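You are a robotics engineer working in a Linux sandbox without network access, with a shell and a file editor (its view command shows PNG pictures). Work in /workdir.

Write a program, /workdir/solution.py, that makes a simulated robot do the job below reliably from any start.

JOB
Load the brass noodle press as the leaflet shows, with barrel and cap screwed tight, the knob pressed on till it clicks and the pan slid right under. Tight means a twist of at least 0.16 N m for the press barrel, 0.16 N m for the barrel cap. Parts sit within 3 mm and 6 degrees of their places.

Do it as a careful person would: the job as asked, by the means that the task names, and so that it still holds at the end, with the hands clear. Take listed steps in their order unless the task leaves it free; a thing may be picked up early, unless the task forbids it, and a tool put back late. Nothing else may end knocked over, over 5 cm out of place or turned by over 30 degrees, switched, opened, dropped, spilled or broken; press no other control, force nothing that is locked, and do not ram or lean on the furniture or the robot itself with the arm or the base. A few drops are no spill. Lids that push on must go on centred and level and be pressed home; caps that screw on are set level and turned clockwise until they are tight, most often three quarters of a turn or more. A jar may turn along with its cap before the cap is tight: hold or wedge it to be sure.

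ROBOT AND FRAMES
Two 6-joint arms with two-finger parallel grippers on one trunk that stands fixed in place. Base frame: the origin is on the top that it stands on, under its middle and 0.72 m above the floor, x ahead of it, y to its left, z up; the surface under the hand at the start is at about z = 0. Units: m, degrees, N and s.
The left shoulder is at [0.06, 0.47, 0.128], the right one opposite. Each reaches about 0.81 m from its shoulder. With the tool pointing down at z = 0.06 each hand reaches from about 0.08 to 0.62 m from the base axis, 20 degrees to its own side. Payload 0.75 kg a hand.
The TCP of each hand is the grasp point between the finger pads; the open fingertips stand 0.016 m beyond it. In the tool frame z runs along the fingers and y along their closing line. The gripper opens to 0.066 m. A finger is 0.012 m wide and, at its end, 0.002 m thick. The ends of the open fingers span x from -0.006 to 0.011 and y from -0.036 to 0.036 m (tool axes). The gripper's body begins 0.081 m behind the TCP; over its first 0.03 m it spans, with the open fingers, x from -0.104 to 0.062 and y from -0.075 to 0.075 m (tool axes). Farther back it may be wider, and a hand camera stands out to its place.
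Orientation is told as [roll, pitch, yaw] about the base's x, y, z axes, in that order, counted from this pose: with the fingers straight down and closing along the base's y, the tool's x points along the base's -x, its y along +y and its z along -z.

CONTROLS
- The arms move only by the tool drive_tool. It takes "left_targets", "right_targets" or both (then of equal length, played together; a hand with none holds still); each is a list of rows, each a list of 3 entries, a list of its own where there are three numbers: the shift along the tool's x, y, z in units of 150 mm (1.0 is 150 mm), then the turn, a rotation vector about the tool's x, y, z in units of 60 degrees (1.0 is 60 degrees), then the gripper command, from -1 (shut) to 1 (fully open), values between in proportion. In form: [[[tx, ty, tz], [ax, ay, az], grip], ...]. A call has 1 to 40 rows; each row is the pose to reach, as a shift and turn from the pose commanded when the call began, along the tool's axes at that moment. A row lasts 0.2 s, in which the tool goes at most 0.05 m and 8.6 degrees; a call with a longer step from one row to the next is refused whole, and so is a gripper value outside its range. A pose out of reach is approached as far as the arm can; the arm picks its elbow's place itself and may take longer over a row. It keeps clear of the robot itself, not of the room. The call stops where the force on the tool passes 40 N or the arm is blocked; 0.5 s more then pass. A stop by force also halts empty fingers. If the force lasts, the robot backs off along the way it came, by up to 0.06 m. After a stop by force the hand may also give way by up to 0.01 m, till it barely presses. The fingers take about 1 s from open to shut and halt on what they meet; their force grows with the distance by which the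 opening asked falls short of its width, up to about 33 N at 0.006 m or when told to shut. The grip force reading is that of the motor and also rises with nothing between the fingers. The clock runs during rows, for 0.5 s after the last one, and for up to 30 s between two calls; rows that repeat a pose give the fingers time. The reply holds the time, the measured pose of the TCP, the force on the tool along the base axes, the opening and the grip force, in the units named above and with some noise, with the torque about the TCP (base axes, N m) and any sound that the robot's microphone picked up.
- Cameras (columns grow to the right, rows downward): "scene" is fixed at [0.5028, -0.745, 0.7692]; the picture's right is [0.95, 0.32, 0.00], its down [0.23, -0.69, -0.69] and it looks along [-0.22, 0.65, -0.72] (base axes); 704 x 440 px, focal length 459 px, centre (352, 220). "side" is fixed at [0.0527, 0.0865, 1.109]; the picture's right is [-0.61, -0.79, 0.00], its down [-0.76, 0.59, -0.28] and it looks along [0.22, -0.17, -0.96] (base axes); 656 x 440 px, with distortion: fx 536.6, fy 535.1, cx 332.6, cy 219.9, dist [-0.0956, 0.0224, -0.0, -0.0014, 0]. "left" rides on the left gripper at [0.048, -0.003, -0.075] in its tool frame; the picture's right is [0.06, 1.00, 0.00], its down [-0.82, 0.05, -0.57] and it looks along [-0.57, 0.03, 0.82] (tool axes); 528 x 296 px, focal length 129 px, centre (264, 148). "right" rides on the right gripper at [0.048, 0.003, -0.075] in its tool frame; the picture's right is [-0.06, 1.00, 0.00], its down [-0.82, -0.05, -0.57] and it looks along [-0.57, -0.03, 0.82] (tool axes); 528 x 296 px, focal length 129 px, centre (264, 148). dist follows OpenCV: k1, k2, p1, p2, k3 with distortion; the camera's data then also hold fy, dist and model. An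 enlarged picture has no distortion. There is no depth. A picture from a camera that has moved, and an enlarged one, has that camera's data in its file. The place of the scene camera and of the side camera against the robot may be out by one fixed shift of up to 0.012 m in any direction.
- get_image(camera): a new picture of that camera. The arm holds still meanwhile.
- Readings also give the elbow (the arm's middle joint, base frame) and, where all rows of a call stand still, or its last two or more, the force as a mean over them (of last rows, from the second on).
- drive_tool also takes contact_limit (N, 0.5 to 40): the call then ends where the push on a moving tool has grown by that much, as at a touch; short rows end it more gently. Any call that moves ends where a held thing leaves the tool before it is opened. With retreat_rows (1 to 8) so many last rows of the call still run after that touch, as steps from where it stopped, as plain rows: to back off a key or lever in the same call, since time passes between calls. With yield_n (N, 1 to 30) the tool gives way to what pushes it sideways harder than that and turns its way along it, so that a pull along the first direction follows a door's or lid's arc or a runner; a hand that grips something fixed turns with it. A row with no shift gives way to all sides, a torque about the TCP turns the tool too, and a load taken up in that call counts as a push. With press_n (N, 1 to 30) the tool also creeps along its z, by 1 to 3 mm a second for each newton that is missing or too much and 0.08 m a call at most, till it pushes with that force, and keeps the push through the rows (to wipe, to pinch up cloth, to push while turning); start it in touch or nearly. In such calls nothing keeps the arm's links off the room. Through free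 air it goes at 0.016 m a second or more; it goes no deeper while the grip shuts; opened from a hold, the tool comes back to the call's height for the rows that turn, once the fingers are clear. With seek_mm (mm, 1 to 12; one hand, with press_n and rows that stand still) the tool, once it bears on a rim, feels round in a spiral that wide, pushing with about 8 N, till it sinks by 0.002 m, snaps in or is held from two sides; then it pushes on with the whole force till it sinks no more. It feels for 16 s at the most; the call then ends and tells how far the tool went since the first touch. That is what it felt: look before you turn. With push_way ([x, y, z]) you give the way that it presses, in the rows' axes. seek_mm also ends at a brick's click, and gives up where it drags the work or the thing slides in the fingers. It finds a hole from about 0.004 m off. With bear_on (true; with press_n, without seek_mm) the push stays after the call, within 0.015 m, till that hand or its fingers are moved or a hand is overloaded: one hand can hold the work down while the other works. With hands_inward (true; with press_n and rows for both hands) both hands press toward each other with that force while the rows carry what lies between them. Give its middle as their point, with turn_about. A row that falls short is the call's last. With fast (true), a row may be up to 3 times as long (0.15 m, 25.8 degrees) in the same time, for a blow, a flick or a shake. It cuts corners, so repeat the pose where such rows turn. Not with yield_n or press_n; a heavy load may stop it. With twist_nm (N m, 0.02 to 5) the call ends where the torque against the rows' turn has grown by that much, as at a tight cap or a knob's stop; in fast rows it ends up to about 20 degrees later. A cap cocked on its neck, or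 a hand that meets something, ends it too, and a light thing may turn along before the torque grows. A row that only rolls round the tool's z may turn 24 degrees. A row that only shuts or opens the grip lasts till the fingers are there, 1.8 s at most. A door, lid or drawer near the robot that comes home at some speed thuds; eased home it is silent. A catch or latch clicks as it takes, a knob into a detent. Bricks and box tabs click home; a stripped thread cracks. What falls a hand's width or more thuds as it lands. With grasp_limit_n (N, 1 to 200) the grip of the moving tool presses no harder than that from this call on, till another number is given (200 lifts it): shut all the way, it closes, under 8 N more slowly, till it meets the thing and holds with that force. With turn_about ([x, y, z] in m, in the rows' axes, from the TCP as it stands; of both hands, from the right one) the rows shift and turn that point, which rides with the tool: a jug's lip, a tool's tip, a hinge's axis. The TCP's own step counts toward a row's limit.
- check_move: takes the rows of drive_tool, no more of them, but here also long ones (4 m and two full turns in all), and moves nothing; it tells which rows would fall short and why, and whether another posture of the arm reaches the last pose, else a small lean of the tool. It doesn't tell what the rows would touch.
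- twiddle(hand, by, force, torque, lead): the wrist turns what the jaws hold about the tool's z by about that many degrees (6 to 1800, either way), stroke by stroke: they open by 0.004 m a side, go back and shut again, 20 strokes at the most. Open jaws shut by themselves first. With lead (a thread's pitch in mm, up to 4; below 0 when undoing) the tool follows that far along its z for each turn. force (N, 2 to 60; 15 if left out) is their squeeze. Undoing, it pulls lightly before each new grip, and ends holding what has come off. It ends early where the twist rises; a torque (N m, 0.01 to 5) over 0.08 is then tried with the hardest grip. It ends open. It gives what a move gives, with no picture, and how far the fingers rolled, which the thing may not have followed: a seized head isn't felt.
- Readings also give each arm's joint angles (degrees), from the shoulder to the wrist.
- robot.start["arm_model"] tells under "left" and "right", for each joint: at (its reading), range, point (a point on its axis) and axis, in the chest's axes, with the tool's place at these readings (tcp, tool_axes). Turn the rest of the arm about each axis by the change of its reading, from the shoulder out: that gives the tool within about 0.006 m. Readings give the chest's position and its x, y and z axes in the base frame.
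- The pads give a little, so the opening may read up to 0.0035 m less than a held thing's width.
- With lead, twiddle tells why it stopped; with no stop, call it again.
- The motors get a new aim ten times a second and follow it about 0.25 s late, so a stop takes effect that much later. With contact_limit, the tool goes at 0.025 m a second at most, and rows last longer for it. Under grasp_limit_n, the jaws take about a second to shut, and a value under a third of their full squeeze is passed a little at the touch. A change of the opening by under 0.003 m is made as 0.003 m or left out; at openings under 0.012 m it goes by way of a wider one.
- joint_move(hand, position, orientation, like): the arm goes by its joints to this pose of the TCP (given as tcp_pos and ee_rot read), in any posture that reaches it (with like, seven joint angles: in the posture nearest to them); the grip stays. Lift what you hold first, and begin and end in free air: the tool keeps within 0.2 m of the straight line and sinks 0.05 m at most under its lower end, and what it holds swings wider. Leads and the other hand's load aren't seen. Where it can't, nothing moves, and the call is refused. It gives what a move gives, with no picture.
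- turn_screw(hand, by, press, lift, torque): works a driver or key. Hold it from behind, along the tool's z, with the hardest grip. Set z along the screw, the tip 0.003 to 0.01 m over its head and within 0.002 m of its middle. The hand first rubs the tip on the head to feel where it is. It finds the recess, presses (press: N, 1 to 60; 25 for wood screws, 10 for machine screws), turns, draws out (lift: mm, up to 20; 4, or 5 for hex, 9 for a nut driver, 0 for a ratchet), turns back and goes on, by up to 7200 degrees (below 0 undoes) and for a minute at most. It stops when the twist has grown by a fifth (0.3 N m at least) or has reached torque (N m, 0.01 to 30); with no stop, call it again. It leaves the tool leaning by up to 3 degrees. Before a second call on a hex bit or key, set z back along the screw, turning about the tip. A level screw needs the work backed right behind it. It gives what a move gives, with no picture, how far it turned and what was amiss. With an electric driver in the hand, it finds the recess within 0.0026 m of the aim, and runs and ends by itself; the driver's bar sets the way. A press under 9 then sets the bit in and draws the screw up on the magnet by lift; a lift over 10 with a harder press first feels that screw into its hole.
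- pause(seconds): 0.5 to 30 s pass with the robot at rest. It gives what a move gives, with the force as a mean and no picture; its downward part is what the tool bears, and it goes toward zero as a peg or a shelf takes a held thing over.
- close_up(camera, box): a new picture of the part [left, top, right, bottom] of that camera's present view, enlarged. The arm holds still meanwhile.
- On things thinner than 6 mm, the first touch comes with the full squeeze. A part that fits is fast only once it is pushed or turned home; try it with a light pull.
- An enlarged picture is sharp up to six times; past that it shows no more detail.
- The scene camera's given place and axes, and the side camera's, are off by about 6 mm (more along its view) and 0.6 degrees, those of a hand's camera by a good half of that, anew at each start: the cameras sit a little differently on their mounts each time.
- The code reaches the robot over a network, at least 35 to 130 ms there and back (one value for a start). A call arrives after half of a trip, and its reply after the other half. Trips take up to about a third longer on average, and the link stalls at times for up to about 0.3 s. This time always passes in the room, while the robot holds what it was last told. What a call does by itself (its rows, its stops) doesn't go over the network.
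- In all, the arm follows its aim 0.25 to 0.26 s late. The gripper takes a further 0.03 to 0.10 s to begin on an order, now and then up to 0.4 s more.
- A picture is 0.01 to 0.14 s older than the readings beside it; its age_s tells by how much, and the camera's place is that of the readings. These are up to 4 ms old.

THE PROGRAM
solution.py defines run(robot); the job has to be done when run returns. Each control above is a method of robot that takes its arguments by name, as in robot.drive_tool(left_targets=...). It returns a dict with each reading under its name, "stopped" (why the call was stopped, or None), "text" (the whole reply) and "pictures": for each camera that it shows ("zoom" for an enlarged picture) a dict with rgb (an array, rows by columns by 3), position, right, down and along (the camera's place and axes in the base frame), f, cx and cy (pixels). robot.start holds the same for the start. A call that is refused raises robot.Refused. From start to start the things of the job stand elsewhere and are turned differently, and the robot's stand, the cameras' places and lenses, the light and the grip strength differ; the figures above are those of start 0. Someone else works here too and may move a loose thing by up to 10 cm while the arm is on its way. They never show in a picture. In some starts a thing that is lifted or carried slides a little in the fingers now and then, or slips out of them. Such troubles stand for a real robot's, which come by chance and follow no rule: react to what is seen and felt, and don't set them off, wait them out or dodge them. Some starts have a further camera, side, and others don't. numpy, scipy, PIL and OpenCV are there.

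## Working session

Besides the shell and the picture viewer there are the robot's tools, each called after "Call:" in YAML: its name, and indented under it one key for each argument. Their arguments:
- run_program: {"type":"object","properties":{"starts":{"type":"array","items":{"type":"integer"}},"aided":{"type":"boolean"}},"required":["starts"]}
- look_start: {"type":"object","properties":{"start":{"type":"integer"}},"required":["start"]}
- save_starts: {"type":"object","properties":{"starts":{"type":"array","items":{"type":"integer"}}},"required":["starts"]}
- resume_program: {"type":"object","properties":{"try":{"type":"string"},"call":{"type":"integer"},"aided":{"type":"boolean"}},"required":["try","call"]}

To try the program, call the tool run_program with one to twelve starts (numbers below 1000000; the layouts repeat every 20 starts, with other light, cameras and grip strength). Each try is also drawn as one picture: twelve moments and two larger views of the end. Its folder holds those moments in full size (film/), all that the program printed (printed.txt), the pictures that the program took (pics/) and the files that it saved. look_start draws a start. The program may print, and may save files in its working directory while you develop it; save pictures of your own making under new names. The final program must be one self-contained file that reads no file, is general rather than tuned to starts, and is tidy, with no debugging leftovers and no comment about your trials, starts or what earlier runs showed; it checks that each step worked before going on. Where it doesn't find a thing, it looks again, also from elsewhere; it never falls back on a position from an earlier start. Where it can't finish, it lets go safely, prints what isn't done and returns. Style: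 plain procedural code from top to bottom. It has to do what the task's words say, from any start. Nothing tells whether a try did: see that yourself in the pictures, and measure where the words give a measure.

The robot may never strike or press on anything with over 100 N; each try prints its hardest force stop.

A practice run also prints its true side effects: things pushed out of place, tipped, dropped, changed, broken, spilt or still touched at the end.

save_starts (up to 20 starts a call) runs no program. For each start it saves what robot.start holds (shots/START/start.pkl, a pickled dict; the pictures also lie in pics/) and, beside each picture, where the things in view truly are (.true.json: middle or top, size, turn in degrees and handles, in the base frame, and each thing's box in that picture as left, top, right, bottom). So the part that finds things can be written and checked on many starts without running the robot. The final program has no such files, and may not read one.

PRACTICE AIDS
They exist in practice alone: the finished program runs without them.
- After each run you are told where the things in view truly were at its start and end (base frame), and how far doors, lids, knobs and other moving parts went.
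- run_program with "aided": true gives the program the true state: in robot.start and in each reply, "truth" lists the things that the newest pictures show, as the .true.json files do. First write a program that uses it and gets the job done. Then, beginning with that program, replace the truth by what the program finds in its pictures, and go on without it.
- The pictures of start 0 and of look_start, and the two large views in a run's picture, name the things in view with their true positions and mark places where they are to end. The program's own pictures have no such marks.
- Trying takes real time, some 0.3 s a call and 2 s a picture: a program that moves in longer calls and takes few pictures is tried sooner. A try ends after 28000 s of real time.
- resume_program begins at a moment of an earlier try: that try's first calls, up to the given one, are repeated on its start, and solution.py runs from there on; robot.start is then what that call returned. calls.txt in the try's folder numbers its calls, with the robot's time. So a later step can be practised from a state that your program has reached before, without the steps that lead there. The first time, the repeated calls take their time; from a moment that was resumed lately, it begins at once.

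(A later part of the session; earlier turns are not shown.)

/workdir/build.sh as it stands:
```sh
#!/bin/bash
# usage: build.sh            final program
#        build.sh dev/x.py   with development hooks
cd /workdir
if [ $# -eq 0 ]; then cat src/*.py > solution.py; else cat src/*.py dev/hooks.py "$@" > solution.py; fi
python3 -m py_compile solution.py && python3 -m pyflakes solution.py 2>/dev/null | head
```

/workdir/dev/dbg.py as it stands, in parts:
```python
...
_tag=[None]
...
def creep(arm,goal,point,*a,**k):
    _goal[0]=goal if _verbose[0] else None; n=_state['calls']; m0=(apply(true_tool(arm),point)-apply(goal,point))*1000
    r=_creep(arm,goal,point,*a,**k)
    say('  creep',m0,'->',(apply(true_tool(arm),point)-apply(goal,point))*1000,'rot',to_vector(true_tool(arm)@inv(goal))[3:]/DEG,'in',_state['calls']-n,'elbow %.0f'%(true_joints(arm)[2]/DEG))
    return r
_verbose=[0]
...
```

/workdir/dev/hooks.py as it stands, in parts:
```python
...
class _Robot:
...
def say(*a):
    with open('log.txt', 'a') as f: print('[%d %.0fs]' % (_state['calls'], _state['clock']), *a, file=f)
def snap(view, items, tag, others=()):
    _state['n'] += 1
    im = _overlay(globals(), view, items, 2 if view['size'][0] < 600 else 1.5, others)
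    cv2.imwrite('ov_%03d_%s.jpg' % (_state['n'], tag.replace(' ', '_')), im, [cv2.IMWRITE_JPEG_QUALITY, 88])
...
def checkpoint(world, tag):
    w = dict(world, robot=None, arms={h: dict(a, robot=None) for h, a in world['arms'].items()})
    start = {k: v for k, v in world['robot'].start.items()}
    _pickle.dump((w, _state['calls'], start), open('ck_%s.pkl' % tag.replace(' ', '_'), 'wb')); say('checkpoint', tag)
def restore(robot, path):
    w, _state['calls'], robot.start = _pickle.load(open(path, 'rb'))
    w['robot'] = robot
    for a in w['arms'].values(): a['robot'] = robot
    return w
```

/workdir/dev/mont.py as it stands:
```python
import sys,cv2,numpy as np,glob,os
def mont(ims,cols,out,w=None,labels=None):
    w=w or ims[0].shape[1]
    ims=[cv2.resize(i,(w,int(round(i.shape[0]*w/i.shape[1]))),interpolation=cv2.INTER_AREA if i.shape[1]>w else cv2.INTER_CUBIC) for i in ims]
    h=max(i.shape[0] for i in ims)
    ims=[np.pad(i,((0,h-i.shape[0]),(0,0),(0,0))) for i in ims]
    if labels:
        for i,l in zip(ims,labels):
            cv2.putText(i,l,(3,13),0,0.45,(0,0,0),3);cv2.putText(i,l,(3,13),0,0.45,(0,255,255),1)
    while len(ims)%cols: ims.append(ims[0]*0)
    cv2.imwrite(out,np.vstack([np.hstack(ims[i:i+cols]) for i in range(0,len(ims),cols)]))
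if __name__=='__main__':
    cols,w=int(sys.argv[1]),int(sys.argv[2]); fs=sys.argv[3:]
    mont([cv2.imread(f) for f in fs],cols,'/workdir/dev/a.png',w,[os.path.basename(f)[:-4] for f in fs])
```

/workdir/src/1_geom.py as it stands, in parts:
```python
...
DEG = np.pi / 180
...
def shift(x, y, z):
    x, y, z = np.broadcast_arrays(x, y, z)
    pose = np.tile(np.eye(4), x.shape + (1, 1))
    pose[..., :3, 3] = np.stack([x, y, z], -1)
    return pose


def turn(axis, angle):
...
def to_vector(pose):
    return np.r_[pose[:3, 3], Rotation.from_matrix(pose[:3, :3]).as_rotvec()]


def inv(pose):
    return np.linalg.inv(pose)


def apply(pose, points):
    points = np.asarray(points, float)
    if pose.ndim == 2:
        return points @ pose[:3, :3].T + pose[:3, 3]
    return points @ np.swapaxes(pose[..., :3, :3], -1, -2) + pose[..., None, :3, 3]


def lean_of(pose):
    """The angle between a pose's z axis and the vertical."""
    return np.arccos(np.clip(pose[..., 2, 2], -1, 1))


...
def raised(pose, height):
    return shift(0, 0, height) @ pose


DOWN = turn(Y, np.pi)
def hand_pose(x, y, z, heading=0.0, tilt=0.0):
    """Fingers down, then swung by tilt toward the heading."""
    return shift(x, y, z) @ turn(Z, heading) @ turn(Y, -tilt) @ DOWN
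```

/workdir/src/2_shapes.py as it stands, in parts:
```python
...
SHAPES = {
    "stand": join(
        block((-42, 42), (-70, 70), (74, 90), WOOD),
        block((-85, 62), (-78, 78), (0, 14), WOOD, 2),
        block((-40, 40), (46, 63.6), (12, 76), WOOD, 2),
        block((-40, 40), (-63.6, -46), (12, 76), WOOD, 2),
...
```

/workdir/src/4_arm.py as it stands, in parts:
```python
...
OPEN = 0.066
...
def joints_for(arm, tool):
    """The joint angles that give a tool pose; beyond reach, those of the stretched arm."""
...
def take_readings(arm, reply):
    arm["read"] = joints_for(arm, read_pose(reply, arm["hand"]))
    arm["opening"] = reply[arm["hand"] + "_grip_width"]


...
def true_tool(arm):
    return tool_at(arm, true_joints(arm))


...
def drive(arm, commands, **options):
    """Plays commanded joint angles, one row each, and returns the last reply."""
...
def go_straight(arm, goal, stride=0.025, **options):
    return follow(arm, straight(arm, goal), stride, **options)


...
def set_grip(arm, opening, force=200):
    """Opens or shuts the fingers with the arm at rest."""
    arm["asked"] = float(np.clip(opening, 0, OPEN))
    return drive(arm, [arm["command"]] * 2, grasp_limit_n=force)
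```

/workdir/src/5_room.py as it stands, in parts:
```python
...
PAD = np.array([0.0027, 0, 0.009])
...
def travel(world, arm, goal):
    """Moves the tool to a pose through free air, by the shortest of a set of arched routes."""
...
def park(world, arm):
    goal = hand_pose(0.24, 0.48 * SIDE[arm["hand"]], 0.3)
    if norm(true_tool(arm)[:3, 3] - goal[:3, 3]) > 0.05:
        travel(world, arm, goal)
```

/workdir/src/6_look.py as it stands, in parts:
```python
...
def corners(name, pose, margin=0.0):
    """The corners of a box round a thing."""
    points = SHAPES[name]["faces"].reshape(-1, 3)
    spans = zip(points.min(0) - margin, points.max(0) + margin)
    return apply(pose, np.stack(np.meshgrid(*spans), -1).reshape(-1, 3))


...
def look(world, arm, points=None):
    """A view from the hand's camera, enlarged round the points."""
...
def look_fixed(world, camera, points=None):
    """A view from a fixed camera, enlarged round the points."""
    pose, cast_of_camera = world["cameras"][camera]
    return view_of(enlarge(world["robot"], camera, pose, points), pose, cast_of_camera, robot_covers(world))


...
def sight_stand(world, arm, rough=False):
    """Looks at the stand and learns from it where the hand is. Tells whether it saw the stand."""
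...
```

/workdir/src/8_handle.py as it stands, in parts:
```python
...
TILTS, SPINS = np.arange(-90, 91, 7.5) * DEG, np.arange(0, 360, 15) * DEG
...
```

View /workdir/dev/a.png

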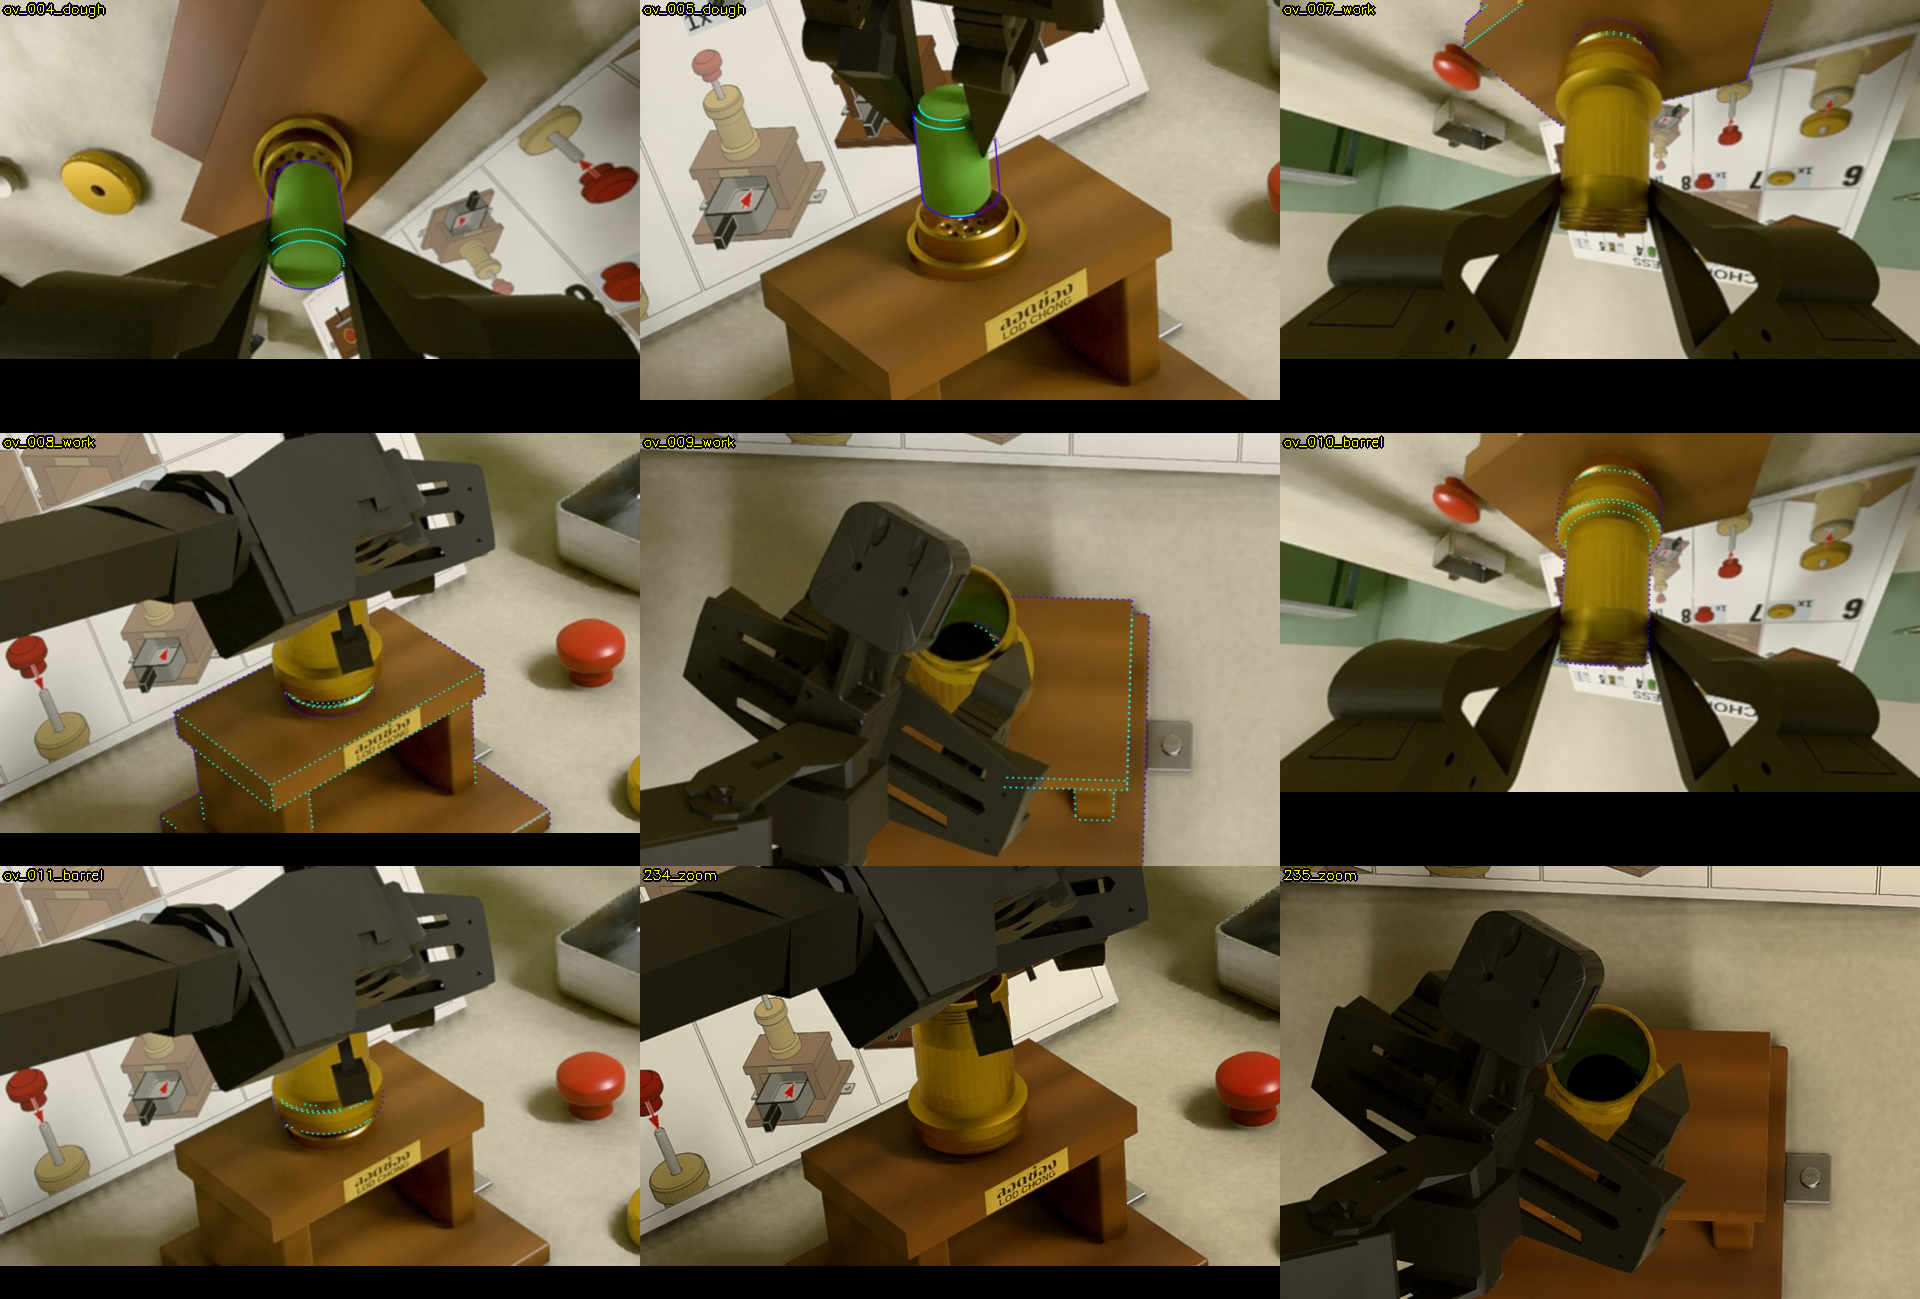

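```bash
cd /workdir; cat > dev/exp6.py <<'E'
def run(robot):
    robot=_Robot(robot); world=restore(robot,'/workdir/runs/018_start2/ck_barrel.pkl'); _tag[0]=1
    S=world['things']['stand']; world['things']['barrel']=S@shift(0,0,.096)
    park(world,world['arms']['left']); arm=world['arms']['right']
    P=world['things']['barrel']
    G=hand_pose(0,0,.045,SPINS)@shift(0,0,-PAD[Z]); J=joints_for(arm,P@G); k=np.argmin(abs(J[:,5])); say(J[k]/DEG)
    goal=P@G[k]
    pivot=goal@shift(*PAD)
    # come in tilted
    bearing=np.arctan2(*(P[:3,3]-arm['shoulder'])[[Y,X]])
    for h,t in ((.075,15),):
        g=shift(*apply(goal,PAD))@shift(0,0,h)@turn(Z,bearing)@turn(Y,-t*DEG)@turn(Z,-bearing)@shift(*-apply(goal,PAD))@goal
        travel(world,arm,g)
    sight_stand(world,arm)
    P=world['things']['barrel']; goal=P@G[k]
    go_straight(arm,raised(goal,.012),.008)
    _verbose[0]=1
    creep(arm,goal,np.array([0,0,.009]))
    snap(look(world,arm,corners('barrel',P,.02)),[(SHAPES['barrel'],P)],'b')
    checkpoint(world,'regrasp')
    for i in range(1):
        r=robot.twiddle(hand='right',by=720,force=20,torque=0.3,lead=2); take_readings(arm,r)
        say(r['text'])
        say((true_tool(arm)[:3,3]-goal[:3,3])*1000,to_vector(true_tool(arm)@inv(goal))[3:]/DEG)
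    snap(look(world,arm,corners('barrel',P,.02)),[(SHAPES['barrel'],P)],'b')
    for c in world['cameras']: snap(look_fixed(world,c,corners('barrel',P,.02)),[(SHAPES['barrel'],P)],'b')
    checkpoint(world,'screwed')
E
./build.sh dev/dbg.py dev/exp6.py
```

```text
(no output)
```

Call:
resume_program:
  try: "018_start2"
  call: 203
  aided: true

```text
start 2: the program ran to its end; ended at 260 s after 13 calls; force stops 0; side effects: none; picture: runs/019_start2/film.png
truly, at the start (base frame, m): die cup middle [0.16, 0.015, 0.009], turned -82.0 degrees; pandan dough middle [0.336, 0.281, 0.023], turned 105.0 degrees; piston middle [0.132, -0.195, 0.044], turned 1.0 degrees; catch pan middle [0.414, -0.344, 0.02], turned 8.0 degrees; press barrel middle [0.321, 0.177, 0.026], turned 78.0 degrees; barrel cap middle [0.217, -0.149, 0.009], turned -159.0 degrees; push knob middle [0.334, -0.193, 0.016], turned 24.0 degrees; leaflet middle [0.565, 0.0, 0.133], turned -91.0 degrees; flat dough saucer middle [0.24, 0.3, 0.003], turned -90.0 degrees
truly, at the end (base frame, m): die cup middle [0.33, 0.001, 0.099], turned -104.0 degrees; pandan dough middle [0.33, 0.002, 0.116], turned 75.0 degrees; piston middle [0.132, -0.195, 0.044], turned 1.0 degrees; catch pan middle [0.414, -0.344, 0.02], turned 8.0 degrees; press barrel middle [0.33, 0.0, 0.135], turned 0.0 degrees; barrel cap middle [0.217, -0.149, 0.009], turned -159.0 degrees; push knob middle [0.334, -0.193, 0.016], turned 24.0 degrees; leaflet middle [0.565, 0.0, 0.133], turned -91.0 degrees; flat dough saucer middle [0.24, 0.3, 0.003], turned -90.0 degrees
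```

```bash
cd /workdir; d=$(ls -d runs/* | tail -1); cut -c1-700 $d/log.txt | grep -v '^left_\|^chest'; tail $d/printed.txt
```

```text
[204 220s] [59.87 40.44 43.37 -0.   96.2   0.42]
[206 224s]  fit stand 0.94 n109 moved [-0.24  0.08 -0.73] [0.3  0.21 0.08] sd [0.18 0.17 0.41 0.16 0.17 0.14]
[208 228s]    steer [-0.04  0.25 -4.02] -> [ 1.03  0.21 11.47] rot [ 0.43 -0.04 -0.13] Fz 4
[209 229s]    steer [-0.55 -0.11 -3.44] -> [1.19 0.34 6.2 ] rot [ 0.17  0.11 -0.11] Fz 3
[210 229s]    steer [-0.73 -0.21 -2.  ] -> [ 0.66 -0.02  1.22] rot [-0.04  0.34 -0.17] Fz 3
[211 230s]    steer [-0.26  0.01 -1.22] -> [ 0.53 -0.18 -2.35] rot [-0.29  0.49 -0.15] Fz 3
[211 230s]   creep [ 0.11 -0.62 13.41] -> [ 0.53 -0.18 -2.35] rot [-0.29  0.49 -0.15] in 4 elbow 43
[212 230s] checkpoint regrasp
[213 260s]   <twiddle> stopped: the force on the tool changed by as much as was asked; the commanded pose is now the measured one | fingers rolled: 150.0 | strokes: 2 stopped=the force on the tool changed by as much as was asked; the commanded pose is now the measured one
[213 260s] clock: 259.5
right_tcp_pos: [0.3281, 0.0036, 0.1765]
right_ee_rot: [-2.5, 2.0, -98.8]
right_ft_force: [8.3, 13.1, 4.0]
right_moment: [-0.14, 0.08, 0.04]
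right_grip_width: 0.066
right_gripper_force: 0.1
right_joint angles: [59.4, 43.2, 0.0, 33.3, 3.2, 102.4, 158.8]
right_elbow: [0.1869, -0.2559, 0.3061]
stopped: the force on the tool changed by as much as was asked; the commanded pose is now the measured one
fingers rolled: 150.0
strokes: 2
[213 260s] [ 1.2   0.24 21.47] [  -1.33   -1.26 -158.15]
[216 260s] checkpoint screwed
```

```bash
cd /workdir/runs/019_start2; cat calls.txt | tail -12; ls film; python3 ../../dev/mont.py 4 480 ov_*.jpg film/*.png
```

```text
205 224.4 s drive_tool
206 224.4 s close_up
207 227.0 s drive_tool
208 227.7 s drive_tool
209 228.7 s drive_tool
210 229.4 s drive_tool
211 230.2 s drive_tool
212 230.3 s close_up
213 259.5 s twiddle
214 259.6 s close_up
215 259.7 s close_up
216 259.8 s close_up
00_123s.png
01_130s.png
02_137s.png
03_152s.png
04_161s.png
05_171s.png
06_181s.png
07_191s.png
08_201s.png
09_227s.png
10_260s.png
11_260s.png
```

View /workdir/dev/a.png

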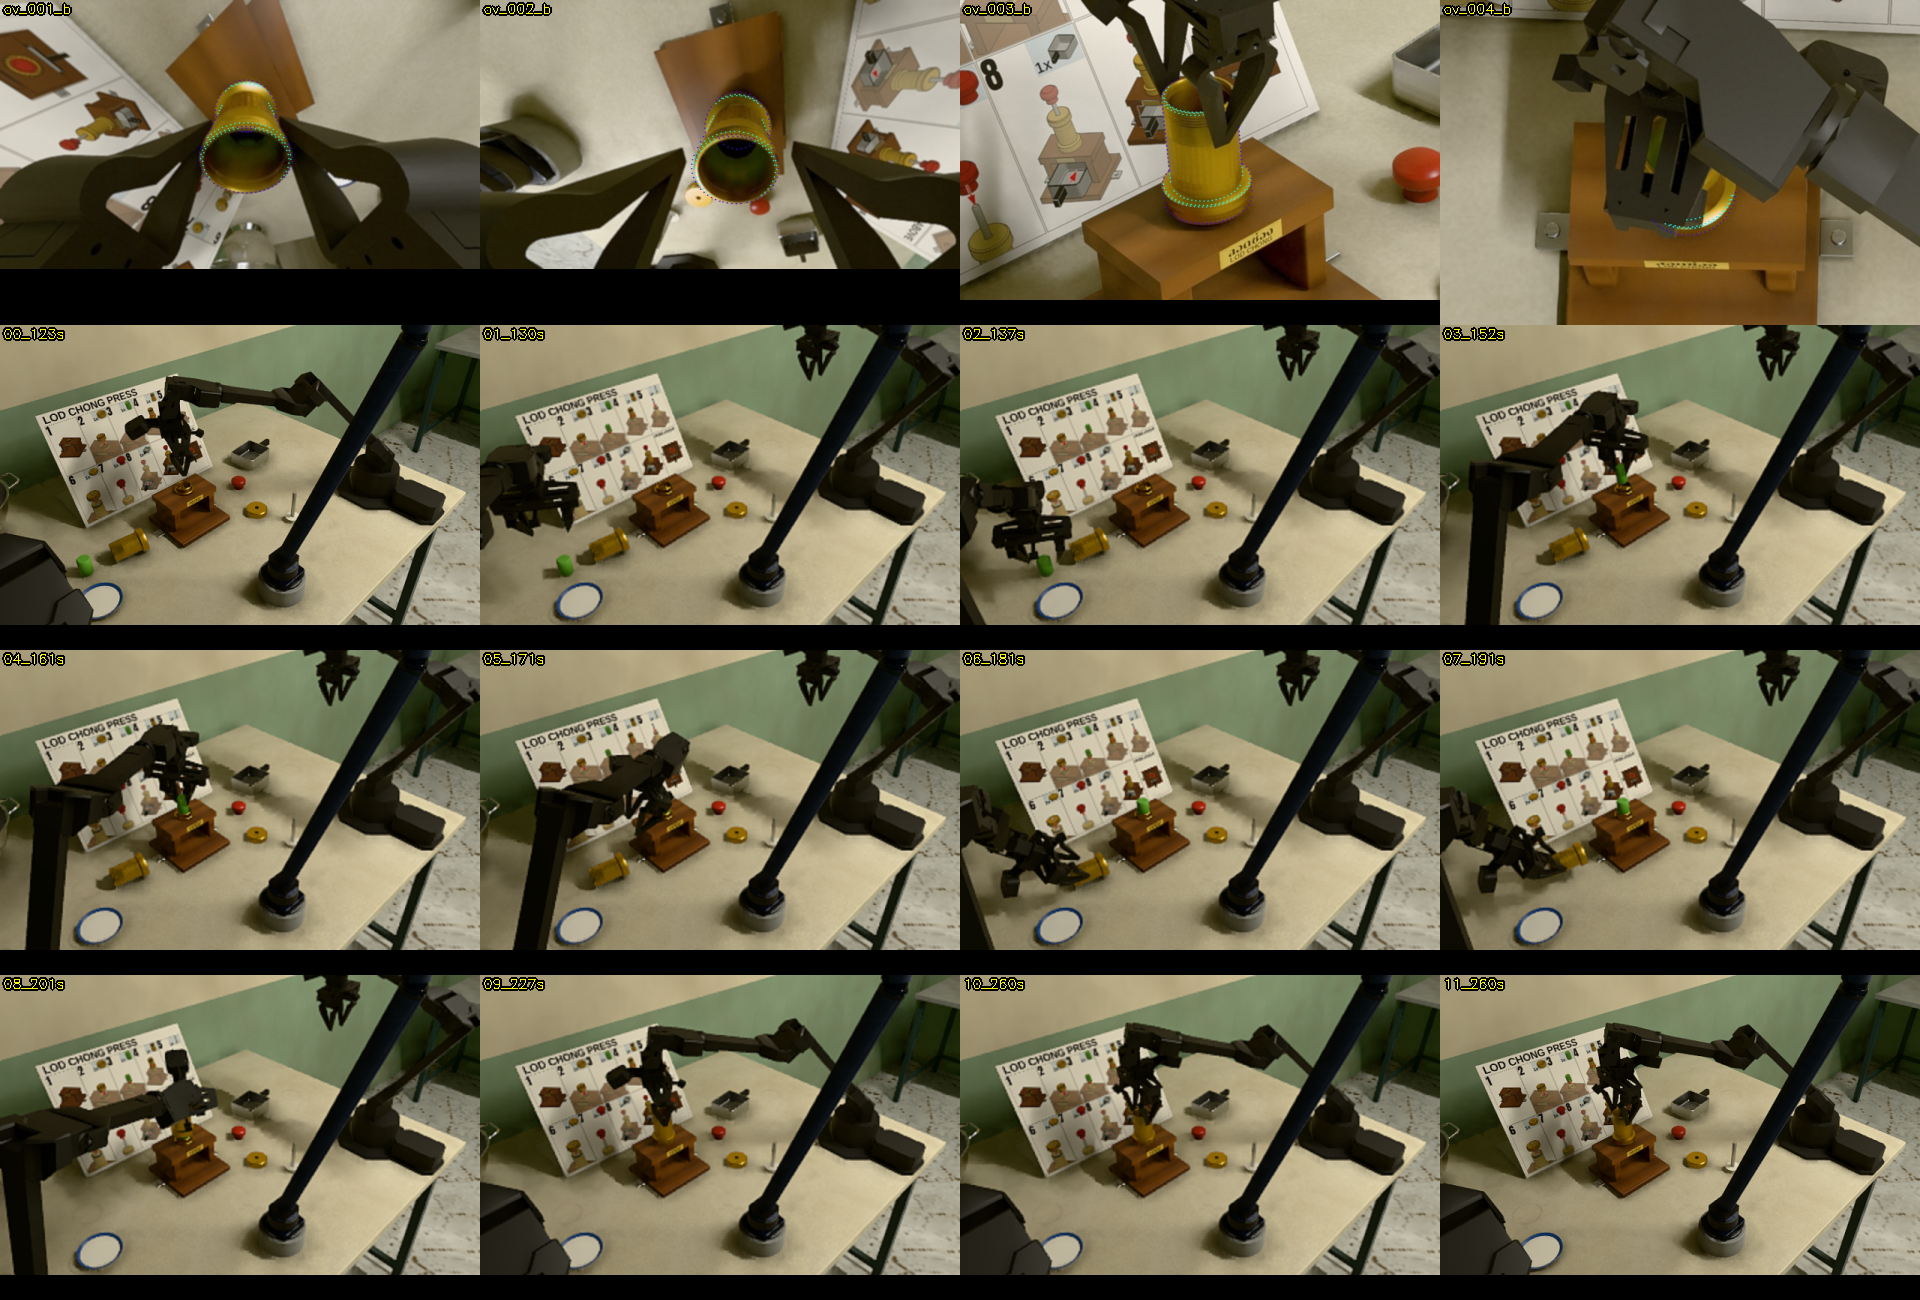

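```bash
cd /workdir; cat > dev/exp6.py <<'E'
def run(robot):
    robot=_Robot(robot); world=restore(robot,'/workdir/runs/019_start2/ck_regrasp.pkl'); _tag[0]=1
    arm=world['arms']['right']; P=world['things']['barrel']; goal=true_tool(arm)
    def roll(a,step=20,**k):
        n=int(abs(a)/step)+1
        r=drive(arm,[arm['command']+np.eye(6)[5]*a*DEG*(i+1)/n for i in range(n)],**k)
        say('roll %.1f lag %.2f'%(arm['read'][5]/DEG,(arm['command']-arm['read'])[5]/DEG),(true_tool(arm)[:3,3]-goal[:3,3])*1000,'lean %.1f'%(lean_of(true_tool(arm)@DOWN)/DEG),r['right_ft_force'],r['right_moment'],r['right_grip_width'],r['right_gripper_force'])
        return r
    for stroke in range(3):
        roll(-160-arm['command'][5]/DEG)
        set_grip(arm,0,15)
        tight=False
        while arm['command'][5]<150*DEG:
            r=roll(12)
            if abs(r['right_moment'][2])>.15: tight=True; break
        if tight: break
        set_grip(arm,OPEN)
    checkpoint(world,'snug')
    for i in range(8):
        r=roll(1.5)
        if abs(r['right_moment'][2])>.4: break
    set_grip(arm,OPEN)
    checkpoint(world,'screwed')
E
./build.sh dev/dbg.py dev/exp6.py
```

```text
(no output)
```

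Call:
resume_program:
  try: "019_start2"
  call: 212
  aided: true

```text
start 2: the program ran to its end; ended at 319 s after 96 calls; force stops 0; side effects: none; picture: runs/020_start2/film.png
truly, at the start (base frame, m): die cup middle [0.16, 0.015, 0.009], turned -82.0 degrees; pandan dough middle [0.336, 0.281, 0.023], turned 105.0 degrees; piston middle [0.132, -0.195, 0.044], turned 1.0 degrees; catch pan middle [0.414, -0.344, 0.02], turned 8.0 degrees; press barrel middle [0.321, 0.177, 0.026], turned 78.0 degrees; barrel cap middle [0.217, -0.149, 0.009], turned -159.0 degrees; push knob middle [0.334, -0.193, 0.016], turned 24.0 degrees; leaflet middle [0.565, 0.0, 0.133], turned -91.0 degrees; flat dough saucer middle [0.24, 0.3, 0.003], turned -90.0 degrees
truly, at the end (base frame, m): pandan dough middle [0.33, 0.002, 0.116], turned 75.0 degrees; piston middle [0.132, -0.195, 0.044], turned 1.0 degrees; catch pan middle [0.414, -0.344, 0.02], turned 8.0 degrees; press barrel middle [0.33, 0.0, 0.131], turned -63.0 degrees; barrel cap middle [0.217, -0.149, 0.009], turned -159.0 degrees; push knob middle [0.334, -0.193, 0.016], turned 24.0 degrees; leaflet middle [0.565, 0.0, 0.133], turned -91.0 degrees; flat dough saucer middle [0.24, 0.3, 0.003], turned -90.0 degrees
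```

```bash
cd /workdir; d=$(ls -d runs/* | tail -1); cut -c1-200 $d/log.txt | grep -v '^left_\|^chest'; tail $d/printed.txt
```

```text
[213 233s] roll -159.8 lag -0.23 [-0.4  -0.38  3.36] lean 0.7 [-1.2, -3.3, -0.8] [-0.07, 0.0, 0.02] 0.0499 0.1
[215 235s] roll -148.5 lag 0.50 [-0.19 -0.18  3.23] lean 0.6 [-0.4, -1.1, 1.1] [0.24, 0.1, 0.08] 0.0443 13.0
[216 236s] roll -136.4 lag 0.35 [-0.09 -0.28  3.25] lean 0.5 [-2.0, -2.9, -0.7] [0.42, 0.0, 0.04] 0.0443 12.9
[217 236s] roll -124.5 lag 0.54 [-0.09 -0.48  3.15] lean 0.5 [-3.9, -7.0, -0.1] [0.36, -0.13, -0.01] 0.0443 12.7
[218 237s] roll -112.7 lag 0.75 [ 0.01 -0.58  3.15] lean 0.5 [-3.1, -5.7, -0.5] [0.39, -0.1, 0.02] 0.0443 12.9
[219 238s] roll -100.7 lag 0.75 [ 0.01 -0.68  3.06] lean 0.5 [-2.9, -5.0, -0.5] [0.41, -0.13, 0.05] 0.0443 12.8
[220 239s] roll -88.6 lag 0.56 [ 0.   -0.79  3.06] lean 0.6 [-1.3, -2.3, 0.1] [0.35, -0.22, 0.03] 0.0443 12.5
[221 240s] roll -76.7 lag 0.69 [-0.1  -0.89  2.97] lean 0.6 [0.6, 0.6, 2.0] [0.12, -0.04, 0.02] 0.0443 13.0
[222 240s] roll -64.7 lag 0.71 [-0.2  -0.99  2.67] lean 0.7 [-5.1, -6.1, 0.0] [0.27, -0.33, 0.03] 0.0443 12.7
[223 241s] roll -52.5 lag 0.53 [-0.2  -0.99  2.58] lean 0.7 [-0.3, -2.2, 2.3] [0.07, -0.09, 0.06] 0.0443 13.1
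[224 242s] roll -40.3 lag 0.32 [-0.4  -0.99  2.59] lean 0.7 [1.3, 1.9, 3.3] [-0.01, 0.14, 0.05] 0.0443 12.9
[225 243s] roll -28.4 lag 0.36 [-0.5  -1.09  2.49] lean 0.8 [-0.9, -1.2, 1.6] [0.05, 0.0, 0.03] 0.0443 13.2
[226 244s] roll -16.7 lag 0.65 [-0.7  -1.09  2.38] lean 0.8 [-3.5, -4.7, 0.7] [0.14, 0.0, 0.05] 0.0443 13.0
[227 245s] roll -4.4 lag 0.43 [-0.8  -0.99  2.48] lean 0.8 [2.0, 2.8, 3.7] [-0.11, 0.22, 0.08] 0.0443 12.6
[228 245s] roll 7.7 lag 0.30 [-0.89 -0.99  2.38] lean 0.8 [-1.1, -0.8, 0.6] [0.07, 0.16, 0.05] 0.0443 12.8
[229 246s] roll 19.6 lag 0.37 [-0.99 -0.89  2.37] lean 0.8 [-1.2, -1.5, 1.3] [0.01, 0.05, 0.04] 0.0443 12.6
[230 247s] roll 31.5 lag 0.53 [-1.09 -0.79  2.27] lean 0.8 [0.9, 1.4, 2.2] [0.02, 0.04, 0.01] 0.0443 12.7
[231 248s] roll 43.3 lag 0.69 [-1.09 -0.69  2.18] lean 0.8 [1.1, 1.3, 2.3] [0.09, 0.08, 0.05] 0.0443 12.5
[232 249s] roll 55.3 lag 0.67 [-1.09 -0.59  2.18] lean 0.7 [3.2, 6.3, 5.5] [-0.12, 0.2, 0.07] 0.0443 13.2
[233 250s] roll 67.5 lag 0.46 [-1.19 -0.48  2.16] lean 0.7 [0.1, -1.3, -0.2] [-0.03, 0.06, 0.05] 0.0443 12.5
[234 250s] roll 79.6 lag 0.36 [-1.09 -0.29  2.25] lean 0.7 [-2.3, -3.4, 0.1] [0.2, -0.05, 0.08] 0.0443 12.8
[235 251s] roll 91.4 lag 0.57 [-0.99 -0.19  2.25] lean 0.7 [-1.6, -2.1, 0.0] [-0.03, 0.0, 0.04] 0.0443 12.5
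[236 252s] roll 103.5 lag 0.49 [-0.99 -0.09  2.25] lean 0.8 [-1.1, -1.3, 0.1] [-0.15, 0.2, 0.09] 0.0443 12.6
[237 253s] roll 115.5 lag 0.50 [-0.9   0.01  2.16] lean 0.8 [-2.6, -3.8, -0.1] [0.06, -0.01, 0.07] 0.0443 12.2
[238 254s] roll 127.7 lag 0.35 [-0.8   0.11  2.15] lean 0.8 [0.6, 1.0, 1.3] [-0.15, 0.25, 0.07] 0.0443 13.0
[239 254s] roll 139.4 lag 0.57 [-0.7   0.11  2.05] lean 0.8 [-2.2, -3.5, 0.3] [-0.01, 0.15, 0.01] 0.0443 12.9
[240 255s] roll 151.5 lag 0.49 [-0.61  0.2   1.95] lean 0.8 [3.9, 7.0, 4.2] [-0.07, 0.1, 0.04] 0.0443 12.9
[242 260s] roll -159.8 lag -0.19 [-0.11  0.4   0.53] lean 0.7 [4.6, 7.3, 3.2] [-0.13, 0.08, 0.02] 0.066 0.1
[244 263s] roll -148.7 lag 0.74 [ 0.28 -0.01  0.54] lean 0.7 [-0.8, -0.5, -0.1] [0.22, 0.07, 0.05] 0.045 12.9
[245 264s] roll -136.5 lag 0.51 [ 0.18 -0.21  0.54] lean 0.8 [-0.6, -1.7, 0.1] [0.15, 0.07, 0.08] 0.045 12.5
[246 265s] roll -124.5 lag 0.49 [ 0.18 -0.41  0.56] lean 0.8 [-0.1, -1.6, 0.2] [0.07, 0.07, 0.04] 0.045 13.4
[247 266s] roll -112.3 lag 0.30 [ 0.28 -0.61  0.37] lean 0.8 [-2.0, -2.6, -0.5] [0.39, -0.03, 0.0] 0.045 12.5
[248 266s] roll -100.6 lag 0.59 [ 0.28 -0.71  0.39] lean 0.8 [2.3, 3.4, 0.4] [0.31, -0.02, 0.07] 0.045 12.4
[249 267s] roll -88.6 lag 0.62 [ 0.28 -0.91  0.29] lean 0.8 [-1.0, -1.0, 0.5] [0.39, -0.12, 0.05] 0.045 12.0
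[250 268s] roll -76.6 lag 0.56 [ 0.18 -1.11  0.18] lean 0.9 [3.8, 6.3, 4.1] [-0.14, 0.02, 0.05] 0.045 12.4
[251 269s] roll -64.4 lag 0.35 [-0.21 -1.31  0.  ] lean 0.8 [-4.4, -8.3, -0.9] [0.36, -0.24, 0.03] 0.045 12.3
[252 270s] roll -52.5 lag 0.48 [-0.41 -1.31 -0.  ] lean 1.0 [-6.0, -9.5, -2.0] [0.27, -0.27, 0.02] 0.045 12.8
[253 271s] roll -40.7 lag 0.68 [-0.5  -1.31  0.  ] lean 0.9 [-0.6, -0.9, -0.4] [0.14, -0.25, 0.03] 0.045 12.2
[254 271s] roll -28.6 lag 0.58 [-0.8  -1.6   0.02] lean 1.0 [-5.6, -9.1, -1.5] [0.24, -0.05, 0.05] 0.045 12.7
[255 272s] roll -16.7 lag 0.66 [-0.9  -1.41  0.01] lean 1.1 [2.3, 6.1, 3.8] [-0.04, 0.06, 0.05] 0.045 12.3
[256 273s] roll -4.5 lag 0.52 [-1.1  -1.41 -0.08] lean 1.1 [-4.8, -8.1, -0.4] [0.14, 0.03, 0.01] 0.045 11.8
[257 274s] roll 7.4 lag 0.58 [-1.3  -1.21 -0.09] lean 1.1 [1.3, 1.2, 1.4] [-0.08, 0.32, 0.02] 0.0446 16.0
[258 274s] roll 19.3 lag 0.75 [-1.31 -1.01 -0.09] lean 1.2 [-1.4, -1.5, 0.2] [-0.08, 0.23, 0.07] 0.0446 16.0
[259 275s] roll 31.6 lag 0.39 [-1.4  -0.81 -0.09] lean 1.1 [0.2, 0.0, 2.1] [-0.15, 0.15, 0.08] 0.0446 15.7
[260 276s] roll 43.5 lag 0.46 [-1.5  -0.61 -0.1 ] lean 1.1 [0.1, 1.6, 0.5] [-0.02, 0.23, 0.06] 0.0446 16.1
[261 277s] roll 55.7 lag 0.30 [-1.8  -0.21 -0.01] lean 1.2 [-0.7, -0.6, 0.8] [-0.07, 0.16, 0.06] 0.0446 15.9
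[262 278s] roll 67.4 lag 0.58 [-1.8  -0.01 -0.01] lean 1.1 [-3.4, -5.2, -0.8] [-0.08, 0.07, 0.03] 0.0446 15.9
[263 278s] roll 79.3 lag 0.68 [-1.8   0.19 -0.02] lean 1.1 [-1.9, -3.5, 0.5] [-0.06, 0.12, 0.04] 0.0446 16.4
[264 279s] roll 91.6 lag 0.42 [-1.6   0.39 -0.14] lean 1.0 [-2.1, -2.3, -0.1] [-0.15, 0.2, 0.04] 0.0446 16.0
[265 280s] roll 103.8 lag 0.24 [-1.5   0.59 -0.14] lean 1.0 [-3.1, -4.0, -0.4] [0.1, 0.08, 0.04] 0.0446 15.5
[266 281s] roll 115.3 lag 0.66 [-1.3   0.7  -0.24] lean 0.9 [-4.3, -5.2, -1.4] [0.07, 0.0, 0.05] 0.0446 15.1
[267 281s] roll 127.4 lag 0.61 [-0.9   1.09 -0.36] lean 0.8 [0.4, 3.2, -0.8] [-0.04, 0.1, 0.05] 0.0446 15.6
[268 282s] roll 139.6 lag 0.36 [-0.61  1.19 -0.38] lean 0.8 [4.5, 7.7, 2.7] [-0.09, 0.26, 0.05] 0.0446 15.7
[269 283s] roll 151.3 lag 0.68 [-0.5   1.   -0.56] lean 0.7 [5.1, 8.5, 4.8] [-0.14, 0.2, 0.03] 0.0446 15.7
[271 288s] roll -159.6 lag -0.39 [0.28 0.3  1.25] lean 0.6 [1.5, 2.5, -0.1] [-0.03, 0.02, 0.0] 0.0654 0.1
[273 291s] roll -148.5 lag 0.53 [-0.02 -0.22 -1.34] lean 0.9 [-0.1, -1.3, -1.5] [0.31, -0.01, 0.07] 0.0453 13.4
[274 292s] roll -136.5 lag 0.50 [-0.02 -0.42 -1.32] lean 1.0 [-6.8, -11.2, -4.3] [0.43, -0.01, 0.01] 0.0453 13.4
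[275 293s] roll -124.8 lag 0.80 [ 0.07 -0.32 -1.34] lean 1.0 [2.8, 1.8, 0.2] [0.42, -0.03, 0.0] 0.0453 13.4
[276 293s] roll -112.7 lag 0.68 [ 0.08 -0.52 -1.31] lean 1.0 [0.2, 0.0, -1.0] [0.41, -0.05, 0.06] 0.0456 13.6
[277 294s] roll -100.6 lag 0.59 [-0.02 -0.62 -1.41] lean 0.9 [-2.0, -3.3, -0.4] [0.36, -0.09, 0.03] 0.0456 13.4
[278 295s] roll -88.6 lag 0.61 [-0.03 -0.62 -1.41] lean 1.0 [-1.9, -2.2, -0.1] [0.46, -0.2, 0.01] 0.0456 14.0
[279 296s] roll -76.5 lag 0.51 [-0.11 -0.72 -1.5 ] lean 0.9 [-3.3, -5.8, -0.2] [0.45, -0.23, 0.02] 0.0456 14.0
[280 296s] roll -64.6 lag 0.62 [-0.12 -0.72 -1.49] lean 0.9 [0.5, 0.0, 0.5] [0.19, 0.05, 0.02] 0.0456 13.5
[281 297s] roll -52.4 lag 0.42 [-0.41 -0.62 -1.59] lean 1.0 [-2.5, -6.6, 0.0] [0.23, -0.36, 0.0] 0.0456 12.8
[282 298s] roll -40.3 lag 0.25 [-0.51 -0.72 -1.59] lean 1.0 [-2.6, -4.1, 0.2] [0.28, -0.12, 0.04] 0.0456 13.9
[283 299s] roll -28.7 lag 0.67 [-0.62 -0.62 -1.71] lean 1.1 [-2.2, -3.9, -0.2] [0.1, -0.22, 0.03] 0.0456 13.7
[284 300s] roll -16.5 lag 0.54 [-0.71 -0.62 -1.7 ] lean 1.0 [-0.7, -1.6, -0.9] [0.15, 0.0, 0.03] 0.0456 13.5
[285 300s] roll -4.5 lag 0.52 [-0.81 -0.62 -1.69] lean 1.1 [-4.2, -6.5, -1.7] [0.22, -0.05, 0.05] 0.0453 12.9
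[286 301s] roll 7.7 lag 0.29 [-0.91 -0.52 -1.7 ] lean 1.1 [-1.3, -2.8, -0.5] [0.06, 0.14, 0.06] 0.0453 12.9
[287 302s] roll 19.5 lag 0.47 [-0.91 -0.52 -1.7 ] lean 1.1 [0.7, 0.7, 0.2] [0.11, 0.09, 0.06] 0.0453 13.1
[288 303s] roll 31.8 lag 0.22 [-0.92 -0.32 -1.7 ] lean 1.1 [0.3, 2.0, -0.2] [0.03, 0.23, 0.05] 0.0453 12.9
[289 303s] roll 43.5 lag 0.50 [-1.11 -0.42 -1.7 ] lean 1.1 [-2.3, -3.6, -0.5] [0.11, 0.14, 0.08] 0.0453 13.5
[290 304s] roll 55.5 lag 0.48 [-1.21 -0.42 -1.7 ] lean 1.1 [-6.2, -11.2, -4.5] [0.36, -0.06, 0.04] 0.0453 13.7
[291 305s] roll 67.7 lag 0.27 [-1.11 -0.22 -1.71] lean 1.1 [-0.3, 0.0, -0.6] [0.01, 0.17, 0.06] 0.0456 13.3
[292 306s] roll 79.6 lag 0.36 [-1.12 -0.12 -1.7 ] lean 1.2 [1.3, 0.8, 0.7] [-0.14, 0.19, 0.05] 0.0453 13.9
[293 306s] roll 91.7 lag 0.29 [-1.01 -0.02 -1.81] lean 1.1 [2.6, 4.9, 2.8] [-0.01, 0.11, 0.03] 0.0453 13.5
[294 307s] roll 103.6 lag 0.38 [-1.01  0.08 -1.79] lean 1.1 [4.4, 6.4, 0.3] [-0.07, 0.12, 0.07] 0.0453 13.4
[295 308s] roll 115.6 lag 0.43 [-0.91  0.08 -1.91] lean 0.9 [6.0, 9.8, 5.1] [-0.21, 0.12, 0.06] 0.0453 13.5
[296 309s] roll 127.5 lag 0.48 [-1.   -0.01 -2.03] lean 0.9 [-2.6, -4.2, -3.0] [0.13, 0.04, 0.06] 0.0456 13.3
[297 310s] roll 139.5 lag 0.49 [-0.9  -0.01 -2.12] lean 0.8 [-4.4, -6.0, -5.2] [0.29, -0.1, 0.02] 0.0456 13.8
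[298 310s] roll 151.7 lag 0.32 [-0.8  -0.01 -2.12] lean 0.8 [-1.7, -1.2, -1.3] [0.05, 0.06, 0.05] 0.0456 13.3
[299 312s] checkpoint snug
[300 312s] roll 153.3 lag 0.17 [-1.  -0.5  0.9] lean 0.9 [-3.2, -5.3, -2.9] [0.14, -0.08, -0.02] 0.066 0.0
[301 313s] roll 154.8 lag 0.18 [-1.   -0.4   0.99] lean 0.9 [-0.3, -2.5, -1.3] [-0.05, -0.02, -0.02] 0.066 0.0
[302 314s] roll 156.2 lag 0.28 [-0.8  -0.2   0.98] lean 0.8 [0.9, 2.0, 1.8] [-0.22, 0.05, 0.05] 0.066 0.0
[303 315s] roll 157.6 lag 0.40 [-0.6   0.    1.07] lean 0.8 [1.6, 3.1, 1.2] [-0.14, 0.07, 0.01] 0.066 0.0
[304 315s] roll 159.1 lag 0.36 [-0.21  0.29 -0.65] lean 0.7 [4.5, 7.4, 2.4] [-0.17, 0.04, 0.0] 0.066 0.0
[305 316s] roll 160.7 lag 0.34 [-0.21  0.29 -0.64] lean 0.7 [2.1, 4.2, 1.6] [-0.04, -0.02, -0.01] 0.066 0.1
[306 317s] roll 162.2 lag 0.34 [-0.21  0.19 -0.64] lean 0.7 [2.9, 5.4, 1.0] [-0.07, 0.03, 0.0] 0.066 0.1
[307 318s] roll 163.4 lag 0.56 [-0.21  0.19 -0.55] lean 0.7 [2.3, 4.2, 1.0] [-0.06, 0.02, 0.01] 0.066 0.1
[308 319s] checkpoint screwed
```

```bash
cd /workdir; cat > dev/exp6.py <<'E'
def run(robot):
    robot=_Robot(robot); world=restore(robot,'/workdir/runs/020_start2/ck_screwed.pkl'); _tag[0]=1
    arm=world['arms']['right']; P=world['things']['barrel']; goal=true_tool(arm)
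    def roll(a,step=20,**k):
        n=int(abs(a)/step)+1
        r=drive(arm,[arm['command']+np.eye(6)[5]*a*DEG*(i+1)/n for i in range(n)],**k)
        say('roll %.1f lag %.2f'%(arm['read'][5]/DEG,(arm['command']-arm['read'])[5]/DEG),(true_tool(arm)[:3,3]-goal[:3,3])*1000,'lean %.1f'%(lean_of(true_tool(arm)@DOWN)/DEG),r['right_ft_force'],r['right_moment'],r['right_grip_width'],r['right_gripper_force'])
        return r
    roll(-160-arm['command'][5]/DEG)
    set_grip(arm,0,200)
    checkpoint(world,'grip4')
    roll(60)
    while arm['command'][5]<150*DEG:
        r=roll(5)
        if abs(r['right_moment'][2])>.13: break
    checkpoint(world,'snug')
    for i in range(30):
        r=roll(1.5)
        if abs(r['right_moment'][2])>1.5: break
    set_grip(arm,OPEN)
    checkpoint(world,'screwed')
E
./build.sh dev/dbg.py dev/exp6.py
```

```text
(no output)
```

Call:
resume_program:
  try: "020_start2"
  call: 308
  aided: true

```text
start 2: the program ran to its end; ended at 361 s after 48 calls; force stops 0; side effects: none; picture: runs/021_start2/film.png
truly, at the start (base frame, m): die cup middle [0.16, 0.015, 0.009], turned -82.0 degrees; pandan dough middle [0.336, 0.281, 0.023], turned 105.0 degrees; piston middle [0.132, -0.195, 0.044], turned 1.0 degrees; catch pan middle [0.414, -0.344, 0.02], turned 8.0 degrees; press barrel middle [0.321, 0.177, 0.026], turned 78.0 degrees; barrel cap middle [0.217, -0.149, 0.009], turned -159.0 degrees; push knob middle [0.334, -0.193, 0.016], turned 24.0 degrees; leaflet middle [0.565, 0.0, 0.133], turned -91.0 degrees; flat dough saucer middle [0.24, 0.3, 0.003], turned -90.0 degrees
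truly, at the end (base frame, m): pandan dough middle [0.33, 0.002, 0.116], turned 75.0 degrees; piston middle [0.132, -0.195, 0.044], turned 1.0 degrees; catch pan middle [0.414, -0.344, 0.02], turned 8.0 degrees; press barrel middle [0.33, 0.0, 0.13], turned 150.0 degrees; barrel cap middle [0.217, -0.149, 0.009], turned -159.0 degrees; push knob middle [0.334, -0.193, 0.016], turned 24.0 degrees; leaflet middle [0.565, 0.0, 0.133], turned -91.0 degrees; flat dough saucer middle [0.24, 0.3, 0.003], turned -90.0 degrees
```

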